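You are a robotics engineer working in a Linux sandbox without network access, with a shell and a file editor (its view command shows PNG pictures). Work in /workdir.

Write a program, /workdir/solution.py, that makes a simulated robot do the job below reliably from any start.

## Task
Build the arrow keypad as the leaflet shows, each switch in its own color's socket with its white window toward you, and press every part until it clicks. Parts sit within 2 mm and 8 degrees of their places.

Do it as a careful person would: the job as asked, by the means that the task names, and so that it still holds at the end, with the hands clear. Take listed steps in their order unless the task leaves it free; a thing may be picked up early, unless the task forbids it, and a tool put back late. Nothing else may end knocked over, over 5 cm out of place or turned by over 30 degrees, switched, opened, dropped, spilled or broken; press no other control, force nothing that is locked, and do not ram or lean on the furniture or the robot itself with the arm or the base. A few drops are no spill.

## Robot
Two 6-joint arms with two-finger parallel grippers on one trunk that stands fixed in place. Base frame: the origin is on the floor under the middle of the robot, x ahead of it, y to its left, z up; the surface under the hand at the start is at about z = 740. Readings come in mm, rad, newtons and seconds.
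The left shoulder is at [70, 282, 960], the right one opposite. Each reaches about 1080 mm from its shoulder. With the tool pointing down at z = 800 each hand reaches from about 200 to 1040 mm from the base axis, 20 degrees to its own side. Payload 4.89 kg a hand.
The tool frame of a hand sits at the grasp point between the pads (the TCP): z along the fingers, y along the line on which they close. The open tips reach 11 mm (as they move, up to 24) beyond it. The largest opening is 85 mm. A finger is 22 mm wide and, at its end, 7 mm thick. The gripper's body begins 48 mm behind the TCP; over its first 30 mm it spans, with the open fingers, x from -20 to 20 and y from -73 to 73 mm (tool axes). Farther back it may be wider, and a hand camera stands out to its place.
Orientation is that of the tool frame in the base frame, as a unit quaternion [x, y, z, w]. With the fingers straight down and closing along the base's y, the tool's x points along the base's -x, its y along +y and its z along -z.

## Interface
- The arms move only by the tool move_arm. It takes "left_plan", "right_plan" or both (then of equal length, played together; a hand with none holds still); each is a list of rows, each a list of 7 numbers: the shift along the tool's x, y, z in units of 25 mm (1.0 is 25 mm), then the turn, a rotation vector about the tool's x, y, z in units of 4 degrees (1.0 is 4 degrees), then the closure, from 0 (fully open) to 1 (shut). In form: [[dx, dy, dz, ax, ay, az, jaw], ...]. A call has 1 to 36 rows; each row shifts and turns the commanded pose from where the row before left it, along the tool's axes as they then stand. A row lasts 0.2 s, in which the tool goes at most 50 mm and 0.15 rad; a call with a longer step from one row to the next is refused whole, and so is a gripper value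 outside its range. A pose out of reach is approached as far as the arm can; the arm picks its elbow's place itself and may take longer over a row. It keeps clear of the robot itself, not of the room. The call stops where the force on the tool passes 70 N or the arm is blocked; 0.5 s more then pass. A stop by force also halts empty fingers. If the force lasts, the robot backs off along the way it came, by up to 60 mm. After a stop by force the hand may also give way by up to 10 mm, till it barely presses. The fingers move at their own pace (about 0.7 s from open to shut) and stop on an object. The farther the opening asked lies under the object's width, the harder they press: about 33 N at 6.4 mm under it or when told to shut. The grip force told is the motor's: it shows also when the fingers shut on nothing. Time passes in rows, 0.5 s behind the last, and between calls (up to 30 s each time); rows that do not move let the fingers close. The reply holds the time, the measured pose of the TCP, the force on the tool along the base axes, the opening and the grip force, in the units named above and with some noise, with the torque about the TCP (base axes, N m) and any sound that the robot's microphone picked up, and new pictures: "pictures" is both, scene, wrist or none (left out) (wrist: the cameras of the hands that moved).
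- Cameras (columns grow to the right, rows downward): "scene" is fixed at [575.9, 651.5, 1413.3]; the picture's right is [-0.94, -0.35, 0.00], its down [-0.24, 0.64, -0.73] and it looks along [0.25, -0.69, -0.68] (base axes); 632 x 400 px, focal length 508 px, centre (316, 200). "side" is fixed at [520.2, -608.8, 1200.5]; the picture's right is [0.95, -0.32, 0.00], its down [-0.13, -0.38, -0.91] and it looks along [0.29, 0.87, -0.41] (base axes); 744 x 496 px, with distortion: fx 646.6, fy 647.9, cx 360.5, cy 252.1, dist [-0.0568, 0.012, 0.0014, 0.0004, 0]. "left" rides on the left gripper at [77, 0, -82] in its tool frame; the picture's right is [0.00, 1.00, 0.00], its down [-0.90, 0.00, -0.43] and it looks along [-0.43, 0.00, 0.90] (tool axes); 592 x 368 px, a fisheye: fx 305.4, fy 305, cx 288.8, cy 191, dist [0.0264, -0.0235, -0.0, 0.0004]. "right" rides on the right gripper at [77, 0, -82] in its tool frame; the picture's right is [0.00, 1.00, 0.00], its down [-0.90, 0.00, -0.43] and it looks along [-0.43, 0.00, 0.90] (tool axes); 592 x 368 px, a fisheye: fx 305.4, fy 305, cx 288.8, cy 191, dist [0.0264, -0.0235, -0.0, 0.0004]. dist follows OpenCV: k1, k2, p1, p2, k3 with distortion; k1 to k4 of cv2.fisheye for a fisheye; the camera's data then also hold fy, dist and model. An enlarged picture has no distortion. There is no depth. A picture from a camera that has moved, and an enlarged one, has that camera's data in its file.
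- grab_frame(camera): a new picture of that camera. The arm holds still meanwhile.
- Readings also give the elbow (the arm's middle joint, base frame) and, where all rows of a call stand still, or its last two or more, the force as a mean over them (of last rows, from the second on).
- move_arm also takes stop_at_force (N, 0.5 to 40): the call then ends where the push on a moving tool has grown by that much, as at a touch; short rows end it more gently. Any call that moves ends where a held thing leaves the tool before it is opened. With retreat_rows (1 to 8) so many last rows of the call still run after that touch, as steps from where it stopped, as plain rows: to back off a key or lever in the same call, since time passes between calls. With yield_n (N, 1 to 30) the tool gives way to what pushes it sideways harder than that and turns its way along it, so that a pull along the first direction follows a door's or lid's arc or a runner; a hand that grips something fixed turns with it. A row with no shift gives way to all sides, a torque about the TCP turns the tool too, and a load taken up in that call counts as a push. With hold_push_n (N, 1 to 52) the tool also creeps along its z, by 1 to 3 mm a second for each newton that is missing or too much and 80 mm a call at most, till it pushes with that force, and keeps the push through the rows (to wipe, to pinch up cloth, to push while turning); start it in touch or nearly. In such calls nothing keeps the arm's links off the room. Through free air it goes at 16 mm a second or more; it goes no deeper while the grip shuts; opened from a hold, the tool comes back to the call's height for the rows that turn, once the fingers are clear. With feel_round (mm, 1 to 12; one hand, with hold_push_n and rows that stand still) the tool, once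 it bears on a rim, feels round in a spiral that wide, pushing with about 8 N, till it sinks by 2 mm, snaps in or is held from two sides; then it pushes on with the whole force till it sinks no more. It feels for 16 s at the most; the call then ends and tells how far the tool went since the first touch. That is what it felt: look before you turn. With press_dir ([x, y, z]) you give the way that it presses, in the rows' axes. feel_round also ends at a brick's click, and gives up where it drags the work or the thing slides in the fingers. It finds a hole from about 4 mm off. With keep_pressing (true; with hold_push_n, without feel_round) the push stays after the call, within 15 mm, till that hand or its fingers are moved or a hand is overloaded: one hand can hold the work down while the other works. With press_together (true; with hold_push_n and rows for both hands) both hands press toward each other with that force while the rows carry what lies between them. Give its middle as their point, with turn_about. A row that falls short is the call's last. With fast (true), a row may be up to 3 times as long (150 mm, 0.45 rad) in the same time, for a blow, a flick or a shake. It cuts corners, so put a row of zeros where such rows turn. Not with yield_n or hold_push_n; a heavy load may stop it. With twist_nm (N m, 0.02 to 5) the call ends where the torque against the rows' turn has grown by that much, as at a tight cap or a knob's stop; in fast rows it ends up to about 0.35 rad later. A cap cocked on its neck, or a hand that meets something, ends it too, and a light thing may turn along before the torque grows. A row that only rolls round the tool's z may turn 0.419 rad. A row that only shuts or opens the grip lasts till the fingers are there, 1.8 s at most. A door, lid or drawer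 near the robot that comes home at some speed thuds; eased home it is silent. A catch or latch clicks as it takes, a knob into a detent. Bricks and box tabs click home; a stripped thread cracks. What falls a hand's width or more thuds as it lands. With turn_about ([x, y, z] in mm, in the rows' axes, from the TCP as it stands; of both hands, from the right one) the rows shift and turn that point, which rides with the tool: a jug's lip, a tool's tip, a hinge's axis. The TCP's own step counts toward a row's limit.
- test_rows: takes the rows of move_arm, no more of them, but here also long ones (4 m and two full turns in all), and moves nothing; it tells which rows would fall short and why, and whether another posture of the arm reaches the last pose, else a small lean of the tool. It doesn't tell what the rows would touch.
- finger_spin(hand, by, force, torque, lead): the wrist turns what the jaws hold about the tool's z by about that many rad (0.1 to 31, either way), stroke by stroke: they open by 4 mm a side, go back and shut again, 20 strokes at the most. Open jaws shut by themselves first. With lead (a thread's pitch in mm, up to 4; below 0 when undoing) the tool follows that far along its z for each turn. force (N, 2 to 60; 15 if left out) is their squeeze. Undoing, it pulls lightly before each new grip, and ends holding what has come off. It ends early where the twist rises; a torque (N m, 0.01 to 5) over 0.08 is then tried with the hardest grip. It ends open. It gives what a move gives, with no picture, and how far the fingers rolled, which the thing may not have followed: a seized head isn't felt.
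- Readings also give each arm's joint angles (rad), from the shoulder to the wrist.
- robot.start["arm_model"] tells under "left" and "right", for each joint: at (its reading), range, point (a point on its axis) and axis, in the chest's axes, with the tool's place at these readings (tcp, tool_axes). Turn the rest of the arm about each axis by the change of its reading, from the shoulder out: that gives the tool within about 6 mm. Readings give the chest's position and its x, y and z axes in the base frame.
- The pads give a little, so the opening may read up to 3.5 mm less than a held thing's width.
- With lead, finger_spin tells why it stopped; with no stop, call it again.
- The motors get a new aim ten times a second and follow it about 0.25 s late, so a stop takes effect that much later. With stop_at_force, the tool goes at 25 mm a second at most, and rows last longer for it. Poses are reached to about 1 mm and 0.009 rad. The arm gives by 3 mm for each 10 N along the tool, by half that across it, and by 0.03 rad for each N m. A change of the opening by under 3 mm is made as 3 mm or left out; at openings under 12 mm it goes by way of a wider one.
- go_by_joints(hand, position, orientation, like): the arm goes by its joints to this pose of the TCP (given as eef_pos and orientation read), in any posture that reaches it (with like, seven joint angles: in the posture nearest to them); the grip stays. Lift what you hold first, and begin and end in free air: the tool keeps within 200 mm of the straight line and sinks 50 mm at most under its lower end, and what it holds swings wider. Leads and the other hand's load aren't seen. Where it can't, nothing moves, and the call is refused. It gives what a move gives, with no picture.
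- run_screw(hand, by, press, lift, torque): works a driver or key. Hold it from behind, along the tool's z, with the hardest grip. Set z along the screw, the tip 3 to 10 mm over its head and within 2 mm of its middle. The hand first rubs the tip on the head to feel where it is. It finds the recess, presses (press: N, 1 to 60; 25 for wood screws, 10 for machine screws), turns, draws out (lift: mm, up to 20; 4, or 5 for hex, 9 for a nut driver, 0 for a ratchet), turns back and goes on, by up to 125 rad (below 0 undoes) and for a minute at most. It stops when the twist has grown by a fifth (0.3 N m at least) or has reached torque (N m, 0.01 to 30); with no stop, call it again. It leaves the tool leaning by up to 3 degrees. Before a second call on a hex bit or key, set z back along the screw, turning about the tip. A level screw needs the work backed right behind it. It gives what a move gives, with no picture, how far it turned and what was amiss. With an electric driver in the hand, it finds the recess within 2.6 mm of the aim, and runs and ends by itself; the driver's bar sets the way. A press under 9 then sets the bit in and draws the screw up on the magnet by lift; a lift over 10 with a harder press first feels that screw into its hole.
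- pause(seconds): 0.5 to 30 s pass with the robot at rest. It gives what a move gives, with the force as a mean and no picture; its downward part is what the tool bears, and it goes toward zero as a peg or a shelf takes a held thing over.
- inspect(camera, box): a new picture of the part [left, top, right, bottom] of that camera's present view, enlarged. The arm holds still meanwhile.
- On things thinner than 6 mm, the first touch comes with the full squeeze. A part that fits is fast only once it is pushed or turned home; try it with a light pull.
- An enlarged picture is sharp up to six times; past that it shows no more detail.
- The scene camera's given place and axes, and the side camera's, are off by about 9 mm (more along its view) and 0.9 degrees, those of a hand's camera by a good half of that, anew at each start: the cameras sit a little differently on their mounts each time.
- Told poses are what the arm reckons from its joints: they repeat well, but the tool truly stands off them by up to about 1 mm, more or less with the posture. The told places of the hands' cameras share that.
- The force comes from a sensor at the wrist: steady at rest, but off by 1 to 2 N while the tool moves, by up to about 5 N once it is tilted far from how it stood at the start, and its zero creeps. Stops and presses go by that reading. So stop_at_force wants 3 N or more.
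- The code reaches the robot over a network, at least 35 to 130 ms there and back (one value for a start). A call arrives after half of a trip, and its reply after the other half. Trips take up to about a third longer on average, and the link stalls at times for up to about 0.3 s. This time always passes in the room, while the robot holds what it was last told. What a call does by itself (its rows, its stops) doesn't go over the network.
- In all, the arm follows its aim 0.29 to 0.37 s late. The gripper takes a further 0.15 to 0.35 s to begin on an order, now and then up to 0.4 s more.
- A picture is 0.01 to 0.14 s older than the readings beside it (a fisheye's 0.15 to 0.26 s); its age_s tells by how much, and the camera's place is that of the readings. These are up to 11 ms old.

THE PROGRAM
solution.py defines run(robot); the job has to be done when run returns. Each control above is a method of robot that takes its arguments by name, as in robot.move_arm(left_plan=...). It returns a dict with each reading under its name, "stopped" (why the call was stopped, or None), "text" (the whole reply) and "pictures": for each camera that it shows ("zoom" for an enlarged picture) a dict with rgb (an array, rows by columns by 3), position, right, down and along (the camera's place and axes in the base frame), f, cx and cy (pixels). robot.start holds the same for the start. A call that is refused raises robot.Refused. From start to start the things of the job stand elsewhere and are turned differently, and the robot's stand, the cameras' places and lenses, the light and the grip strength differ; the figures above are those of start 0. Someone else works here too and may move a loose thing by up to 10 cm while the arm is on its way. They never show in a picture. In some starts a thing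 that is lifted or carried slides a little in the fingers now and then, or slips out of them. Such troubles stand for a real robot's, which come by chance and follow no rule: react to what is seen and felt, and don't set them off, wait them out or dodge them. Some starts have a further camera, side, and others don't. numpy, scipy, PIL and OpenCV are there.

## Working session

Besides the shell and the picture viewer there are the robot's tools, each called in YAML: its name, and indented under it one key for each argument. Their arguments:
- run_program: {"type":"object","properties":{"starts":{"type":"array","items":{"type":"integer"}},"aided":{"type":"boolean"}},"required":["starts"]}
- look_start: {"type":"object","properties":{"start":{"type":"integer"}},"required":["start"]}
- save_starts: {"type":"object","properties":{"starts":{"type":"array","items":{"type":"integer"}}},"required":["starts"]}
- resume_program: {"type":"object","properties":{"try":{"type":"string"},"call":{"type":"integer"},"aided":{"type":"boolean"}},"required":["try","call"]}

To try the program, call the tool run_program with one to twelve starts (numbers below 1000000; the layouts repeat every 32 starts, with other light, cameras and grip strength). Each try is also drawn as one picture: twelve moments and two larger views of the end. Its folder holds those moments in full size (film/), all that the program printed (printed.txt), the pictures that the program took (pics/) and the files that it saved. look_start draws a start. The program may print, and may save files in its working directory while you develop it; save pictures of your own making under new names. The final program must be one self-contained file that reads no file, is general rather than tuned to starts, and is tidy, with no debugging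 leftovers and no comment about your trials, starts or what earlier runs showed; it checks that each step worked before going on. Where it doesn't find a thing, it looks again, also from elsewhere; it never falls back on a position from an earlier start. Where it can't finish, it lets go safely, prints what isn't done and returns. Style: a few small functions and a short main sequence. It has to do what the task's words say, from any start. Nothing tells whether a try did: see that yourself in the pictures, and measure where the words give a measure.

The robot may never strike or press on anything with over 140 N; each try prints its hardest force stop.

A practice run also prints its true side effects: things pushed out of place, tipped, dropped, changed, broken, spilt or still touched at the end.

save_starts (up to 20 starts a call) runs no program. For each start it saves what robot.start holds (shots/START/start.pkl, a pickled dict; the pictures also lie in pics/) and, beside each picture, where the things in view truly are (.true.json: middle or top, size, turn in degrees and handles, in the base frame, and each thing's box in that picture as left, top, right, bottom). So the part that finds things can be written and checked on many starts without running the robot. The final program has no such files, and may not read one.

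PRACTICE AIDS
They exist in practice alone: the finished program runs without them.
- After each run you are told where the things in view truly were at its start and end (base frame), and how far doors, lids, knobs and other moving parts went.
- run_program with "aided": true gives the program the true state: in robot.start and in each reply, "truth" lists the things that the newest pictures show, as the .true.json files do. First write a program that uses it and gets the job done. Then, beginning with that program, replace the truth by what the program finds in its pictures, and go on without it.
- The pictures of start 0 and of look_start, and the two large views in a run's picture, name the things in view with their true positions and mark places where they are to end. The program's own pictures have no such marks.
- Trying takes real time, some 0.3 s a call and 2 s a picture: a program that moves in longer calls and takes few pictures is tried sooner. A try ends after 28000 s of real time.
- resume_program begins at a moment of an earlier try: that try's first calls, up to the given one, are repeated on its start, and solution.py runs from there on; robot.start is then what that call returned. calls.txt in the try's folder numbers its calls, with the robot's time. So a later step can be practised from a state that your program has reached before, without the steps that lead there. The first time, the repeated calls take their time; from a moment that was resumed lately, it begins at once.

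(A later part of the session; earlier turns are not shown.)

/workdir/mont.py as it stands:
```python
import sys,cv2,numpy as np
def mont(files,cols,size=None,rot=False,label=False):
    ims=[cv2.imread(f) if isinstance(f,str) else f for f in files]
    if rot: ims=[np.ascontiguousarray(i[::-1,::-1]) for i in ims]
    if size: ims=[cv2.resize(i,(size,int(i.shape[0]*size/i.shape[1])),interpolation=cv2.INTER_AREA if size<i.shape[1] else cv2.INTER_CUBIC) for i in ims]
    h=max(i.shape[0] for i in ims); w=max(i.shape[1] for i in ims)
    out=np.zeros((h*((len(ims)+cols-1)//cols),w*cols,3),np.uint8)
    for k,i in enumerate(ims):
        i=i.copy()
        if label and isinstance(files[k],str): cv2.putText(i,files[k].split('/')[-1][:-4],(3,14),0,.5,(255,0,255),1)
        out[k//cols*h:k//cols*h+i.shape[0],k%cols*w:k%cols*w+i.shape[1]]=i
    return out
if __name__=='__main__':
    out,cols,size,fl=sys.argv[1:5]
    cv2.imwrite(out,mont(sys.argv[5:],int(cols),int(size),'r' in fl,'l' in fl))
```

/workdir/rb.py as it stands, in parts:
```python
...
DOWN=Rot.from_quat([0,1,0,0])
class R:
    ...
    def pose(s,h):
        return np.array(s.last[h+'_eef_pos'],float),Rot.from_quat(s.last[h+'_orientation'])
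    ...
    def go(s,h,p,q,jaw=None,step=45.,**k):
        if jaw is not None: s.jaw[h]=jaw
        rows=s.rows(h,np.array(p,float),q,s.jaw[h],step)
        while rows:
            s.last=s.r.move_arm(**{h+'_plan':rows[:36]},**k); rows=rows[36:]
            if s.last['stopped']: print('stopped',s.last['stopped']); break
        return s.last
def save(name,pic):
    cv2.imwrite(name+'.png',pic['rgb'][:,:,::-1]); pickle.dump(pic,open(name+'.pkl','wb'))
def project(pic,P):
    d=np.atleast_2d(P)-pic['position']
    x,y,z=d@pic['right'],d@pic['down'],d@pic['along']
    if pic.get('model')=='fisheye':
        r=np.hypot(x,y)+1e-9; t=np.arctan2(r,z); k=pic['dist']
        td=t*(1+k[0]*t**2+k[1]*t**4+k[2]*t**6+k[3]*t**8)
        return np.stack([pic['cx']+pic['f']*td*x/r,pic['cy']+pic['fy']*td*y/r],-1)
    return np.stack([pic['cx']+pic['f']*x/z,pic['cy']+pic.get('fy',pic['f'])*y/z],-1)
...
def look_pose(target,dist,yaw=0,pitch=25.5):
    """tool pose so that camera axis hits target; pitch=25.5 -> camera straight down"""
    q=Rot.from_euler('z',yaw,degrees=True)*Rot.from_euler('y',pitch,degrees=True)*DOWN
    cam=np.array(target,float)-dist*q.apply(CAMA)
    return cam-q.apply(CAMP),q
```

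run_program:
  starts: [0]
  aided: true

```text
start 0: the program ran to its end; ended at 86 s after 57 calls; force stops 0; side effects: none; picture: runs/006_start0/film.png
truly, at the start (base frame, mm): keypad case middle [755.0, 30.0, 766.0], turned -90.0 degrees; purple controller module middle [730.0, -95.0, 757.0], turned -132.0 degrees; display module middle [811.0, -145.0, 756.0], turned -95.0 degrees; blue key switch middle [781.0, 268.0, 749.0], turned 90.0 degrees; red key switch middle [864.0, 33.0, 759.0], turned -15.0 degrees; yellow key switch middle [584.0, 136.0, 749.0], turned 109.0 degrees; green key switch middle [896.0, 0.0, 748.0], turned -5.0 degrees; blue keycap middle [618.0, 150.0, 748.0], turned -153.0 degrees; red keycap middle [836.0, 89.0, 756.0], turned 13.0 degrees; yellow keycap middle [834.0, 237.0, 756.0], turned -49.0 degrees; green keycap middle [754.0, 305.0, 746.0], turned -61.0 degrees; knurled knob middle [666.0, 153.0, 758.0], turned 173.0 degrees; knurled knob middle [894.0, -92.0, 750.0], turned -88.0 degrees; blue usb lead middle [690.0, 390.0, 743.0]; blue usb plug middle [792.0, 358.0, 745.0], turned -90.0 degrees; blue usb plug middle [792.0, 422.0, 745.0], turned -90.0 degrees
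truly, at the end (base frame, mm): keypad case middle [755.0, 30.0, 766.0], turned -90.0 degrees; purple controller module middle [730.0, -95.0, 757.0], turned -131.0 degrees; display module middle [811.0, -145.0, 756.0], turned -95.0 degrees; blue key switch middle [781.0, 268.0, 749.0], turned 90.0 degrees; red key switch middle [864.0, 33.0, 759.0], turned -15.0 degrees; yellow key switch middle [584.0, 136.0, 749.0], turned 109.0 degrees; green key switch middle [896.0, 0.0, 748.0], turned -5.0 degrees; blue keycap middle [618.0, 150.0, 748.0], turned -153.0 degrees; red keycap middle [836.0, 89.0, 756.0], turned 13.0 degrees; yellow keycap middle [834.0, 237.0, 756.0], turned -48.0 degrees; green keycap middle [754.0, 305.0, 746.0], turned -61.0 degrees; knurled knob middle [658.0, 124.0, 758.0], turned 178.0 degrees; knurled knob middle [894.0, -92.0, 750.0], turned -88.0 degrees; teal kit board middle [755.0, 30.0, 748.0], turned -90.0 degrees; red processor card middle [715.0, -242.0, 781.0], turned 180.0 degrees; white video card middle [747.0, -242.0, 781.0], turned 180.0 degrees
ple controller module', 'centre': [730.0, -95.0, 757.0], 'size': [21.0, 52.0, 13.0], 'yaw': -132.0, 'tilt': 0, 'foot_top_z': [750.0, 763.0]}]
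3.59 times; it has an f, cx and cy of its own [{'name': 'keypad case', 'centre': [755.0, 30.0, 766.0], 'size': [172.0, 104.0, 33.0], 'yaw': -90.0, 'tilt': 0, 'foot_top_z': [750.0, 783.0]}, {'name': 'purple controller module', 'centre': [730.0, -95.0, 757.0], 'size': [21.0, 52.0, 13.0], 'yaw': -131.0, 'tilt': 0, 'foot_top_z': [750.0, 763.0]}, {'name': 'display module', 'centre': [811.0, -145.0, 756.0], 'size': [44.0, 26.0, 13.0], 'yaw': -95.0, 'tilt': 0, 'foot_top_z': [750.0, 763.0]}, {'name': 'blue key switch', 'centre': [781.0, 268.0, 749.0], 'size': [16.0, 16.0, 19.0], 'yaw': 90.0, 'tilt': 0, 'foot_top_z': [740.0, 759.0]}, {'name': 'red key switch', 'centre': [864.0, 33.0, 759.0], 'size': [16.0, 16.0, 19.0], 'yaw': -15.0, 'tilt': 0, 'foot_top_z': [750.0, 769.0]}, {'name': 'yellow key switch', 'centre': [584.0, 136.0, 749.0], 'size': [16.0, 16.0, 19.0], 'yaw': 109.0, 'tilt': 0, 'foot_top_z': [740.0, 759.0]}, {'name': 'green key switch', 'centre': [896.0, 0.0, 748.0], 'size': [16.0, 16.0, 19.0], 'yaw': -5.0, 'tilt': 90, 'foot_top_z': [740.0, 756.0]}, {'name': 'blue keycap', 'centre': [618.0, 150.0, 748.0], 'size': [18.0, 18.0, 12.0], 'yaw': -153.0, 'tilt': 105, 'foot_top_z': [738.0, 758.0]}, {'name': 'red keycap', 'centre': [836.0, 89.0, 756.0], 'size': [18.0, 18.0, 12.0], 'yaw': 13.0, 'tilt': 0, 'foot_top_z': [750.0, 762.0]}, {'name': 'yellow keycap', 'centre': [834.0, 237.0, 756.0], 'size': [18.0, 18.0, 12.0], 'yaw': -48.0, 'tilt': 0, 'foot_top_z': [750.0, 762.0]}, {'name': 'green keycap', 'centre': [754.0, 305.0, 746.0], 'size': [18.0, 18.0, 12.0], 'yaw': -61.0, 'tilt': 0, 'foot_top_z': [740.0, 752.0]}, {'name': 'knurled knob', 'centre': [658.0, 124.0, 758.0], 'size': [20.0, 20.0, 16.0], 'yaw': 178.0, 'tilt': 0, 'foot_top_z': [750.0, 766.0]}, {'name': 'knurled knob',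 'centre': [894.0, -92.0, 750.0], 'size': [20.0, 20.0, 16.0], 'yaw': -88.0, 'tilt': 90, 'foot_top_z': [736.0, 764.0]}, {'name': 'teal kit board', 'centre': [755.0, 30.0, 748.0], 'size': [440.0, 240.0, 16.0], 'yaw': -90.0, 'tilt': 0, 'foot_top_z': [740.0, 756.0]}, {'name': 'red processor card', 'centre': [715.0, -242.0, 781.0], 'size': [4.0, 60.0, 63.0], 'yaw': 180.0, 'tilt': 2, 'foot_top_z': [750.0, 813.0]}, {'name': 'white video card', 'centre': [747.0, -242.0, 781.0], 'size': [4.0, 60.0, 63.0], 'yaw': 180.0, 'tilt': 2, 'foot_top_z': [750.0, 813.0]}]
```

```bash
cd /workdir; d=runs/006_start0; python3 mont.py v/a.png 4 480 - $d/{yellow_key_switch,green_key_switch,blue_keycap,red_keycap}_?.png; python3 mont.py v/b.png 4 480 - $d/{knurled_knob,display_module,purple_controller_module}_?.png
```

```text
(no output)
```

View /workdir/v/a.png

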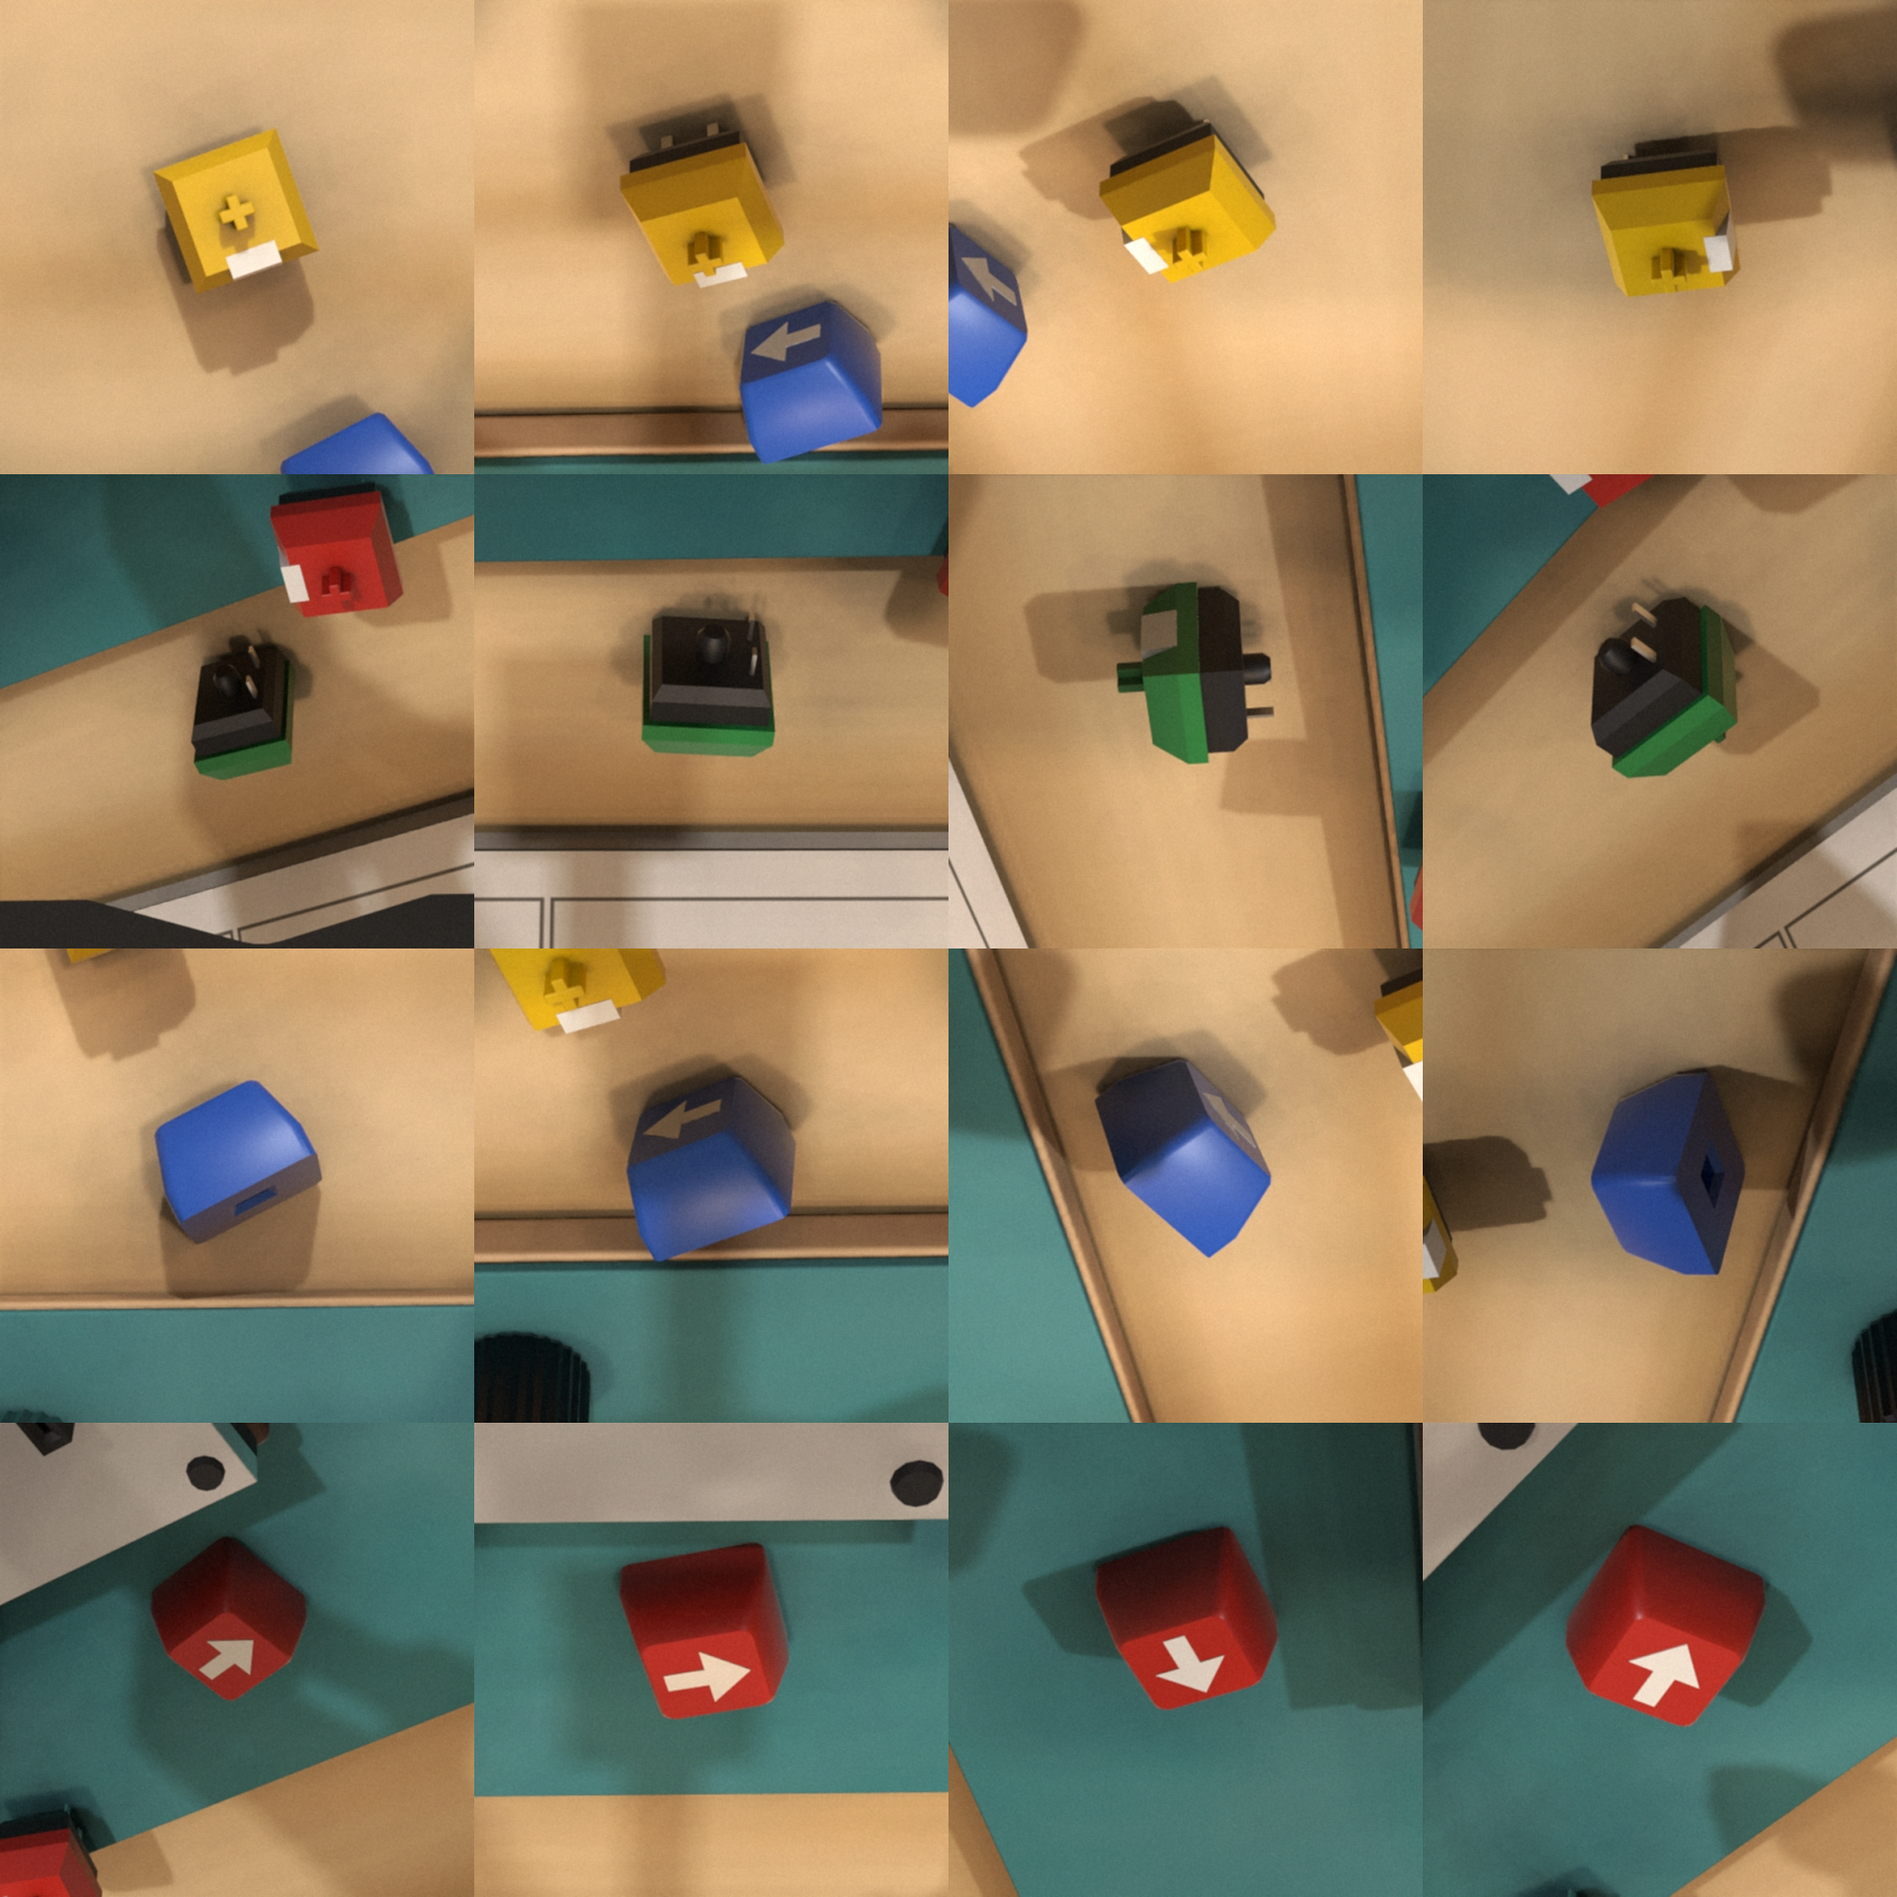

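View /workdir/v/b.png

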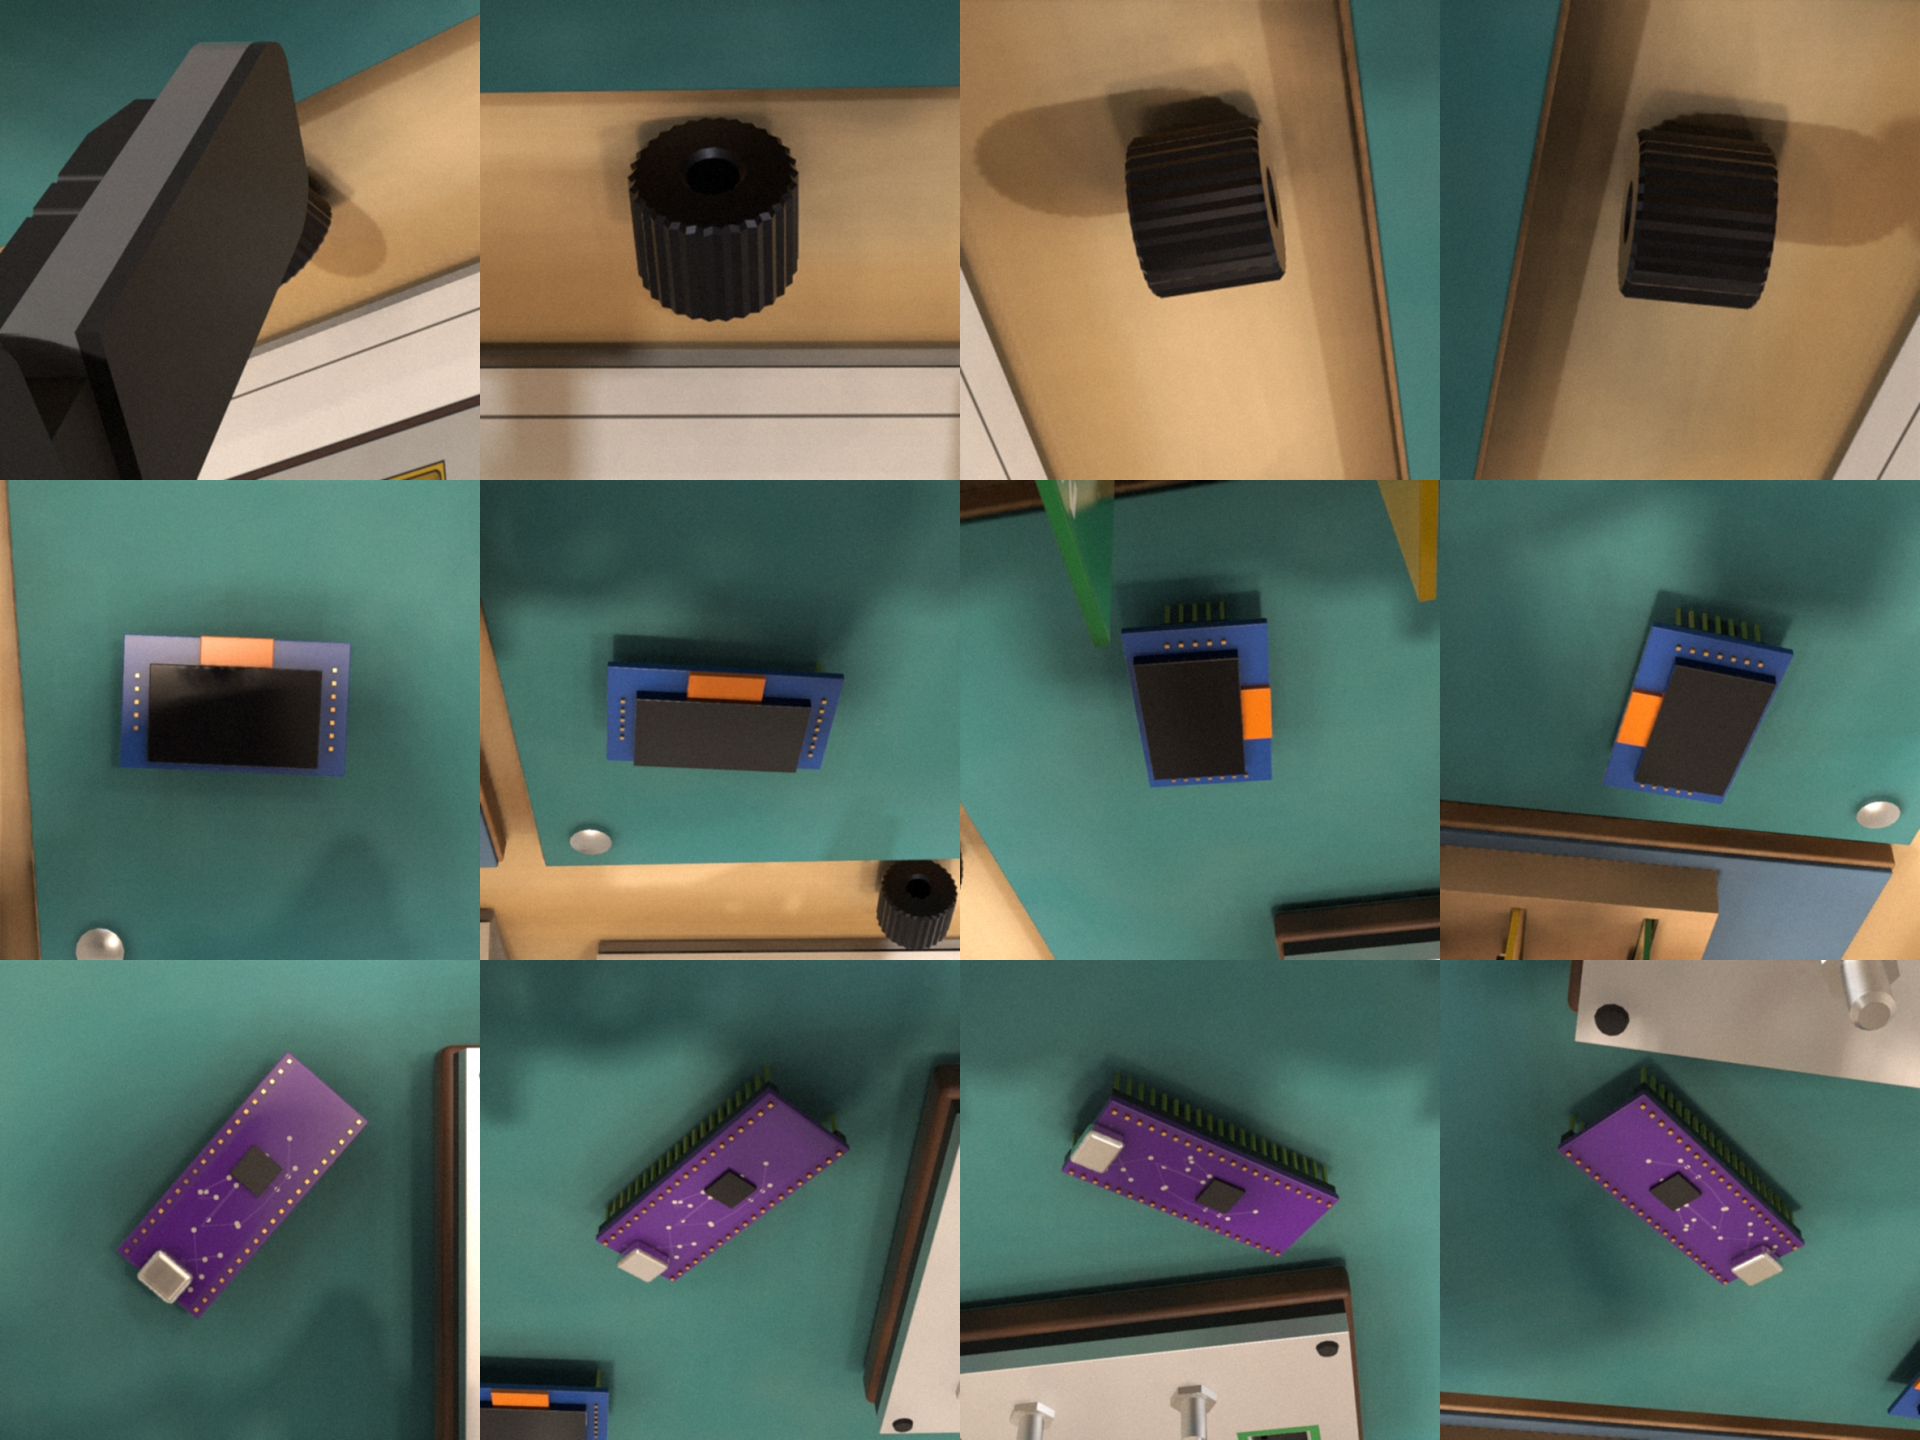

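```bash
cd /workdir; cat > solution.py <<'E'
import sys; sys.path.insert(0,'/workdir')
from rb import *
def run(robot):
    a=R(robot)
    a.go('left',[450,450,1000],DOWN,pictures='none')
    def z(name,P,w=31,h='right',pic=None):
        pic=pic or a.last['pictures'][h]
        u,v=project(pic,np.array(P,float))[0]
        b=[int(max(0,u-w)),int(max(0,v-w)),int(min(592,u+w)),int(min(368,v+w))]
        r=robot.inspect(camera=h,box=b); p=r['pictures']['zoom']; p['tcp']=a.pose(h)[0]; p['q']=a.pose(h)[1].as_quat(); p['box']=b;p['width']=a.last[h+'_width']; save(name,p)
        return r
    P=np.array([755,30,766.])
    for i,(yaw,pitch) in enumerate(((0,20),(0,-20),(90,10),(90,-15),(-90,10),(-90,-15),(140,0),(-140,0))):
        p,q=look_pose(P,210,yaw,pitch)
        a.go('right',p,q); a.go('right',p,q,pictures='wrist'); print(i,np.round(a.pose('right')[0]-p,1))
        z(f'case{i}',P,135)
        z(f'keys{i}',[735,22,766],50)
        z(f'hdr{i}',[760,95,770],55)
        z(f'dsp{i}',[785,22,770],50)
        z(f'knb{i}',[765,-35,772],50)
    a.go('right',[790,30,860],DOWN)
    for j in (0,.25,.5,.75,1):
        a.jaw['right']=j
        a.last=robot.move_arm(right_plan=[[0,0,0,0,0,0,j]]*6,pictures='wrist'); print(j,a.last['right_width'])
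        p,q=a.pose('right')
        z(f'fing{int(j*100)}',p+q.apply([0,0,8]),{0:150,.25:120,.5:90,.75:70,1:60}[j])
    a.go('right',[560,-100,860],DOWN)
    for j in (1,.85,.75,.6,.4,.2,0):
        a.go('right',[560,-100,775],DOWN,j); a.last=robot.move_arm(right_plan=[[0,0,0,0,0,0,j]]*5)
        r=a.last=robot.move_arm(right_plan=[[0,0,.04,0,0,0,j]]*30,stop_at_force=4)
        print(j,r['right_width'],r['right_eef_pos'],r['right_wrist_force'],r['stopped'])
        r=robot.pause(seconds=.5);print('   ',r['right_eef_pos'],r['right_wrist_force'])
    print(a.last['text'])
    # gripper seen by the other hand
    a.go('right',[600,-60,900],DOWN,.7)
    for k,yaw in enumerate((0,90)):
        a.go('right',[600,-60,900],Rot.from_euler('z',yaw,degrees=True)*DOWN)
        p,q=look_pose([600,-60,950],330,-90,-64.5)
        a.go('left',p,q,pictures='wrist')
        r=z(f'grip{k}',[600,-60,960],110,'left'); print(a.last['right_eef_pos'],a.last['right_orientation'],a.last['right_width'])
    print(robot.test_rows(right_plan=[[-20,0,0,0,0,0,0]])['text'])
E
```

```text
(no output)
```

run_program:
  starts: [0]

```text
start 0: the program ran to its end; ended at 118 s after 105 calls; force stops 0; side effects: none; picture: runs/007_start0/film.png
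truly, at the start (base frame, mm): keypad case middle [755.0, 30.0, 766.0], turned -90.0 degrees; purple controller module middle [730.0, -95.0, 757.0], turned -132.0 degrees; display module middle [811.0, -145.0, 756.0], turned -95.0 degrees; blue key switch middle [781.0, 268.0, 749.0], turned 90.0 degrees; red key switch middle [864.0, 33.0, 759.0], turned -15.0 degrees; yellow key switch middle [584.0, 136.0, 749.0], turned 109.0 degrees; green key switch middle [896.0, 0.0, 748.0], turned -5.0 degrees; blue keycap middle [618.0, 150.0, 748.0], turned -153.0 degrees; red keycap middle [836.0, 89.0, 756.0], turned 13.0 degrees; yellow keycap middle [834.0, 237.0, 756.0], turned -49.0 degrees; green keycap middle [754.0, 305.0, 746.0], turned -61.0 degrees; knurled knob middle [666.0, 153.0, 758.0], turned 173.0 degrees; knurled knob middle [894.0, -92.0, 750.0], turned -88.0 degrees; blue usb lead middle [690.0, 390.0, 743.0]; blue usb plug middle [792.0, 358.0, 745.0], turned -90.0 degrees; blue usb plug middle [792.0, 422.0, 745.0], turned -90.0 degrees
truly, at the end (base frame, mm): keypad case middle [755.0, 30.0, 766.0], turned -90.0 degrees; purple controller module middle [730.0, -95.0, 757.0], turned -132.0 degrees; display module middle [811.0, -145.0, 756.0], turned -95.0 degrees; blue key switch middle [781.0, 268.0, 749.0], turned 90.0 degrees; red key switch middle [864.0, 33.0, 759.0], turned -15.0 degrees; yellow key switch middle [584.0, 136.0, 749.0], turned 109.0 degrees; green key switch middle [896.0, 0.0, 748.0], turned -5.0 degrees; blue keycap middle [618.0, 150.0, 748.0], turned -153.0 degrees; red keycap middle [836.0, 89.0, 756.0], turned 13.0 degrees; yellow keycap middle [834.0, 237.0, 756.0], turned -49.0 degrees; green keycap middle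 [754.0, 305.0, 746.0], turned -61.0 degrees; knurled knob middle [666.0, 153.0, 758.0], turned 173.0 degrees; knurled knob middle [894.0, -92.0, 750.0], turned -88.0 degrees; blue serial card middle [683.0, -242.0, 781.0], turned 180.0 degrees; teal kit board middle [755.0, 30.0, 748.0], turned -90.0 degrees; red processor card middle [715.0, -242.0, 781.0], turned 180.0 degrees
  [559.6, -99.6, 764.2] [0.4, 0.5, 1.2]
0.75 20.8 [560.3, -100.5, 764.0] [0.2, 0.6, 1.2] stopped in row 14 (right hand): the force on the tool changed by as much as was asked; the commanded pose now lies on the row's line, as far along as the tool got
    [560.4, -100.5, 764.1] [0.2, 0.5, 0.9]
0.6 34.0 [560.2, -99.3, 763.0] [0.1, 0.1, 1.7] stopped in row 14 (right hand): the force on the tool changed by as much as was asked; the commanded pose now lies on the row's line, as far along as the tool got
    [560.2, -99.3, 763.0] [0.3, 0.2, 1.2]
0.4 50.8 [559.3, -100.3, 760.3] [0.6, 0.3, 0.8] stopped in row 17 (right hand): the force on the tool changed by as much as was asked; the commanded pose now lies on the row's line, as far along as the tool got
    [559.3, -100.3, 760.3] [0.5, 0.2, 0.5]
0.2 68.0 [560.3, -100.1, 756.7] [0.8, 0.4, 1.8] stopped in row 21 (right hand): the force on the tool changed by as much as was asked; the commanded pose now lies on the row's line, as far along as the tool got
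    [560.3, -100.1, 756.8] [0.8, -0.1, 1.3]
0 85.2 [560.4, -100.0, 750.6] [0.3, 0.4, 0.9] stopped in row 27 (right hand): the force on the tool changed by as much as was asked; the commanded pose now lies on the row's line, as far along as the tool got
    [560.4, -100.0, 750.7] [0.3, 0.6, 1.0]
time: 106.8
left_eef_pos: [450.0, 449.9, 999.6]
left_orientation: [0.0, 1.0, 0.0, 0.0]
left_wrist_force: [-0.2, 0.4, 0.0]
left_torque: [-0.06, -0.02, 0.0]
left_width: 85.2
left_finger_force: 0.2
left_joint angles: [-0.426, -0.243, 0.0, 2.154, 1.911, 1.571, -0.426]
left_elbow: [-29.8, 371.0, 1373.1]
right_eef_pos: [560.4, -100.0, 750.6]
right_orientation: [-0.004, 1.0, -0.001, 0.0]
right_wrist_force: [0.3, 0.4, 0.9]
right_torque: [-0.04, 0.01, 0.02]
right_width: 85.2
right_finger_force: 0.2
right_joint angles: [0.342, 0.614, 0.0, 1.888, 2.503, 1.573, 0.335]
right_elbow: [288.0, -330.9, 1307.2]
right joints allow a turn about the tool's z of: [2.618, -3.316]
chest position: [0.2, -0.1, 959.8]
chest axes: [[1.0, 0.0, 0.0], [0.0, 1.0, 0.0], [0.0, 0.0, 1.0]]
stopped in row 27 (right hand): the force on the tool changed by as much as was asked; the commanded pose now lies on the row's line, as far along as the tool got
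[600.6, -60.2, 900.3] [0.001, 1.0, 0.0, 0.002] 25.6
[600.3, -60.2, 900.6] [0.708, -0.706, 0.0, 0.004] 25.6
right hand would fall short: row 1 (row 1: the arm would meet the other arm; short by 190.0 mm and 0.0 rad; no clear posture reaches the last pose from here)
```

```bash
cd /workdir; d=runs/007_start0; head -20 $d/printed.txt | cut -c1-150; python3 mont.py v/a.png 4 440 - $d/{case0,case3,keys1,hdr3,dsp1,knb1,fing0,fing75,fing100,grip0,grip1,case6}.png
```

```text
0 [-11.2  -7.7   7.8]
1 [-0.4  0.  -0.7]
2 [-0.1  0.4  0.6]
3 [ 0.2 -0.2 -0.1]
4 [ 0.  -0.1  0.1]
5 [0.4 0.3 0.2]
6 [-4.6 24.  -3.6]
7 [ 0.5  0.2 -0.4]
0 85.2
0.25 64.4
0.5 42.4
0.75 21.2
1 0.0
1 0.0 [560.1, -100.1, 763.8] [0.8, 0.7, 0.9] stopped in row 15 (right hand): the force on the tool changed by as much as was asked; the commanded pose
    [560.1, -100.1, 763.8] [0.7, 0.3, 1.2]
0.85 12.8 [559.6, -99.6, 764.2] [0.3, 0.5, 1.3] stopped in row 13 (right hand): the force on the tool changed by as much as was asked; the commanded p
    [559.6, -99.6, 764.2] [0.4, 0.5, 1.2]
0.75 20.8 [560.3, -100.5, 764.0] [0.2, 0.6, 1.2] stopped in row 14 (right hand): the force on the tool changed by as much as was asked; the commanded 
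    [560.4, -100.5, 764.1] [0.2, 0.5, 0.9]
0.6 34.0 [560.2, -99.3, 763.0] [0.1, 0.1, 1.7] stopped in row 14 (right hand): the force on the tool changed by as much as was asked; the commanded po
```

View /workdir/v/a.png

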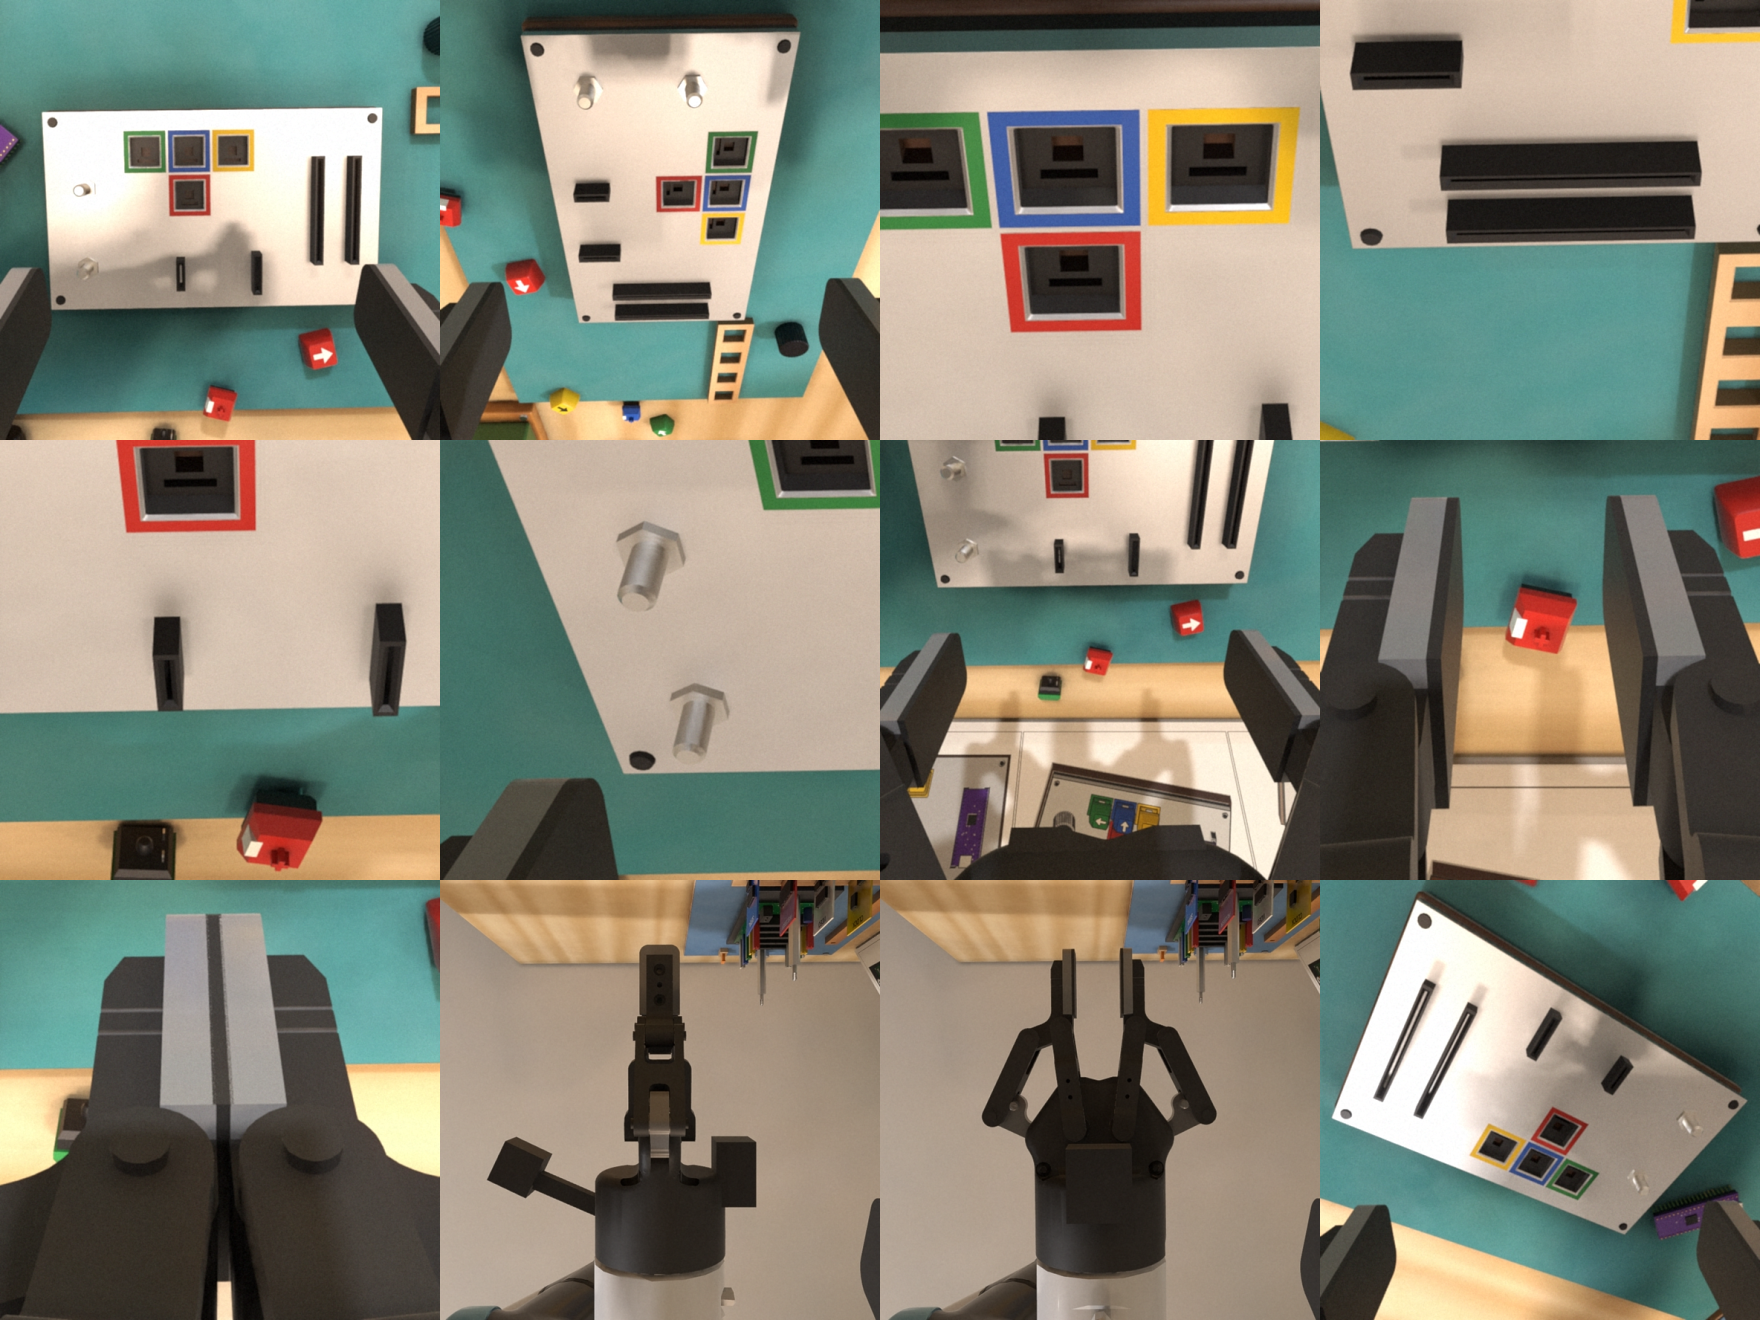

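```bash
cd /workdir; cat > solution.py <<'E'
import sys; sys.path.insert(0,'/workdir')
from rb import *
def run(robot):
    a=R(robot)
    T=np.array([700,0,850.])
    a.go('right',T,DOWN)
    def show(tag):
        p,q=a.pose('right'); print(tag,np.round(p-T,2),np.round(np.degrees((DOWN.inv()*q).as_rotvec()),2),a.last['time'],a.last['right_eef_pos'],a.last['right_orientation'])
    show('arrive')
    for i in range(3):
        a.last=robot.move_arm(right_plan=[[0]*7]); show('zero')
    for i in range(4):
        a.go('right',T,DOWN); show('corr')
    for i in range(4):
        a.last=robot.move_arm(right_plan=[[0.008,0,0,0,0,0,0]]); show('x-0.2')
    for i in range(3):
        a.last=robot.move_arm(right_plan=[[0,0,.2,0,0,0,0]]); show('z-5')
    for i in range(3):
        a.last=robot.move_arm(right_plan=[[0,0,-.2,0,0,0,0]]); show('z+5')
    for i in range(2):
        a.last=robot.move_arm(right_plan=[[0,0,.04,0,0,0,0]]*15,stop_at_force=5); show('z-15')
        a.last=robot.move_arm(right_plan=[[0,0,-.6,0,0,0,0]]); show('z+15')
    for i in range(3):
        a.last=robot.move_arm(right_plan=[[0,1,0,0,0,0,0]]*4); show('y+100')
        a.last=robot.move_arm(right_plan=[[0,-1,0,0,0,0,0]]*4); show('y-100')
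    a.last=robot.pause(seconds=2); show('pause')
    r=robot.grab_frame(camera='right'); print(r.keys(), r['pictures']['right']['position'],r['pictures']['right']['right'])
    print(a.last.keys())
    a.go('right',[1100,0,850],DOWN); show('far'); print(a.last['text'])
    a.last=robot.move_arm(right_plan=[[1,0,0,0,0,0,0]]); show('back25')
E
python3 - <<'E'
import cv2,numpy as np
im=cv2.imread('runs/007_start0/case0.png'); s=592/440
src=np.float32([(382,108),(42,112),(51,309),(379,303)])*s
k=8
dst=np.float32([(-84,-50),(84,-50),(84,50),(-84,50)]); dst=np.float32([( (x+90)*k,(56-y)*k) for x,y in dst])
o=cv2.warpPerspective(im,cv2.getPerspectiveTransform(src,dst),(180*k,112*k),flags=cv2.INTER_CUBIC)
for x in range(-80,81,10): cv2.line(o,((x+90)*k,0),((x+90)*k,112*k),(255,0,255),1); cv2.putText(o,str(x),((x+90)*k+2,12),0,.45,(0,0,255))
for y in range(-50,51,10): cv2.line(o,(0,(56-y)*k),(180*k,(56-y)*k),(255,0,255),1); cv2.putText(o,str(y),(2,(56-y)*k-2),0,.45,(0,0,255))
cv2.imwrite('v/a.png',o)
E
```

```text
(no output)
```

run_program:
  starts: [0]

```text
start 0: the program ran to its end; ended at 41 s after 32 calls; force stops 0; side effects: none; picture: runs/008_start0/film.png
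truly, at the start (base frame, mm): keypad case middle [755.0, 30.0, 766.0], turned -90.0 degrees; purple controller module middle [730.0, -95.0, 757.0], turned -132.0 degrees; display module middle [811.0, -145.0, 756.0], turned -95.0 degrees; blue key switch middle [781.0, 268.0, 749.0], turned 90.0 degrees; red key switch middle [864.0, 33.0, 759.0], turned -15.0 degrees; yellow key switch middle [584.0, 136.0, 749.0], turned 109.0 degrees; green key switch middle [896.0, 0.0, 748.0], turned -5.0 degrees; blue keycap middle [618.0, 150.0, 748.0], turned -153.0 degrees; red keycap middle [836.0, 89.0, 756.0], turned 13.0 degrees; yellow keycap middle [834.0, 237.0, 756.0], turned -49.0 degrees; green keycap middle [754.0, 305.0, 746.0], turned -61.0 degrees; knurled knob middle [666.0, 153.0, 758.0], turned 173.0 degrees; knurled knob middle [894.0, -92.0, 750.0], turned -88.0 degrees; blue usb lead middle [690.0, 390.0, 743.0]; blue usb plug middle [792.0, 358.0, 745.0], turned -90.0 degrees; blue usb plug middle [792.0, 422.0, 745.0], turned -90.0 degrees
truly, at the end (base frame, mm): keypad case middle [755.0, 30.0, 766.0], turned -90.0 degrees; purple controller module middle [730.0, -95.0, 757.0], turned -132.0 degrees; display module middle [811.0, -145.0, 756.0], turned -95.0 degrees; blue key switch middle [781.0, 268.0, 749.0], turned 90.0 degrees; red key switch middle [864.0, 33.0, 759.0], turned -15.0 degrees; yellow key switch middle [584.0, 136.0, 749.0], turned 109.0 degrees; green key switch middle [896.0, 0.0, 748.0], turned -5.0 degrees; blue keycap middle [618.0, 150.0, 748.0], turned -153.0 degrees; red keycap middle [836.0, 89.0, 756.0], turned 13.0 degrees; yellow keycap middle [834.0, 237.0, 756.0], turned -49.0 degrees; green keycap middle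 [754.0, 305.0, 746.0], turned -61.0 degrees; knurled knob middle [666.0, 153.0, 758.0], turned 173.0 degrees; knurled knob middle [894.0, -92.0, 750.0], turned -88.0 degrees; teal kit board middle [755.0, 30.0, 748.0], turned -90.0 degrees; keypad leaflet middle [1027.0, 26.0, 873.0], turned -91.0 degrees; green memory card middle [811.0, -242.0, 781.0], turned 180.0 degrees

z-15 [ -0.8   0.  -15. ] [ 0.11  0.   -0.11] 25.8 [699.2, 0.0, 835.0] [-0.001, 1.0, -0.001, 0.0]
z+15 [-1.1 -0.1  0.2] [ 0.11  0.   -0.11] 26.7 [698.9, -0.1, 850.2] [-0.001, 1.0, -0.001, 0.0]
y+100 [ -0.9 100.5  -0.2] [ 0.23  0.   -0.11] 28.2 [699.1, 100.5, 849.8] [-0.001, 1.0, -0.002, 0.0]
y-100 [-1.2  0.2  0.2] [-0.11  0.   -0.11] 29.7 [698.8, 0.2, 850.2] [-0.001, 1.0, 0.001, 0.0]
y+100 [-6.000e-01  1.001e+02 -1.000e-01] [ 0.23  0.   -0.11] 31.2 [699.4, 100.1, 849.9] [-0.001, 1.0, -0.002, 0.0]
y-100 [-0.4  0.4  0.4] [-0.11  0.   -0.11] 32.6 [699.6, 0.4, 850.4] [-0.001, 1.0, 0.001, 0.0]
y+100 [ -1.3 100.4  -0.3] [ 0.23  0.   -0.11] 34.1 [698.7, 100.4, 849.7] [-0.001, 1.0, -0.002, 0.0]
y-100 [-0.7  0.   0. ] [-0.11  0.   -0.11] 35.6 [699.3, 0.0, 850.0] [-0.001, 1.0, 0.001, 0.0]
pause [-0.8  0.4 -0.1] [ 0.11  0.   -0.11] 38.2 [699.2, 0.4, 849.9] [-0.001, 1.0, -0.001, 0.0]
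dict_keys(['stopped', 'text', 'taken', 'pictures']) [623.1  -2.3 931.6] [-3.e-04  1.e+00 -9.e-04]
dict_keys(['stopped', 'text', 'time', 'left_eef_pos', 'left_orientation', 'left_wrist_force', 'left_mean force', 'left_torque', 'left_width', 'left_finger_force', 'left_joint angles', 'left_elbow', 'right_eef_pos', 'right_orientation', 'right_wrist_force', 'right_mean force', 'right_torque', 'right_width', 'right_finger_force', 'right_joint angles', 'right_elbow', 'chest position', 'chest axes', 'pictures'])
far [175.8  -0.9   0.4] [ 0.   -0.23 -0.11] 40.2 [875.8, -0.9, 850.4] [-0.001, 1.0, 0.0, 0.002]
time: 40.2
left_eef_pos: [610.6, 323.6, 997.9]
left_orientation: [0.0, 1.0, 0.0, 0.0]
left_wrist_force: [0.2, -0.5, -0.8]
left_torque: [0.07, 0.04, -0.01]
left_width: 85.2
left_finger_force: 0.0
left_joint angles: [-0.07, 0.18, 0.0, 1.752, 1.932, 1.571, -0.068]
left_elbow: [136.0, 418.1, 1377.8]
right_eef_pos: [875.8, -0.9, 850.4]
right_orientation: [-0.001, 1.0, 0.0, 0.002]
right_wrist_force: [0.2, 0.5, 0.3]
right_torque: [-0.06, 0.02, -0.01]
right_width: 85.2
right_finger_force: 0.1
right_joint angles: [0.328, 1.4, 0.0, 0.017, 1.422, 1.571, 0.326]
right_elbow: [454.0, -278.2, 1031.9]
right hand out of reach, approached as far as the arm can: row 5 (row 5: joint 3 at its end (1 is at the shoulder); short by 46.0 mm and 0.0 rad)
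right joints allow a turn about the tool's z of: [2.618, -3.316]
chest position: [0.1, -0.1, 959.8]
chest axes: [[1.0, 0.0, 0.0001], [0.0, 1.0, 0.0], [-0.0001, 0.0, 1.0]]
back25 [151.2  -0.7   0.5] [ 0.   -0.34 -0.11] 41.1 [851.2, -0.7, 850.5] [-0.001, 1.0, 0.0, 0.003]
```

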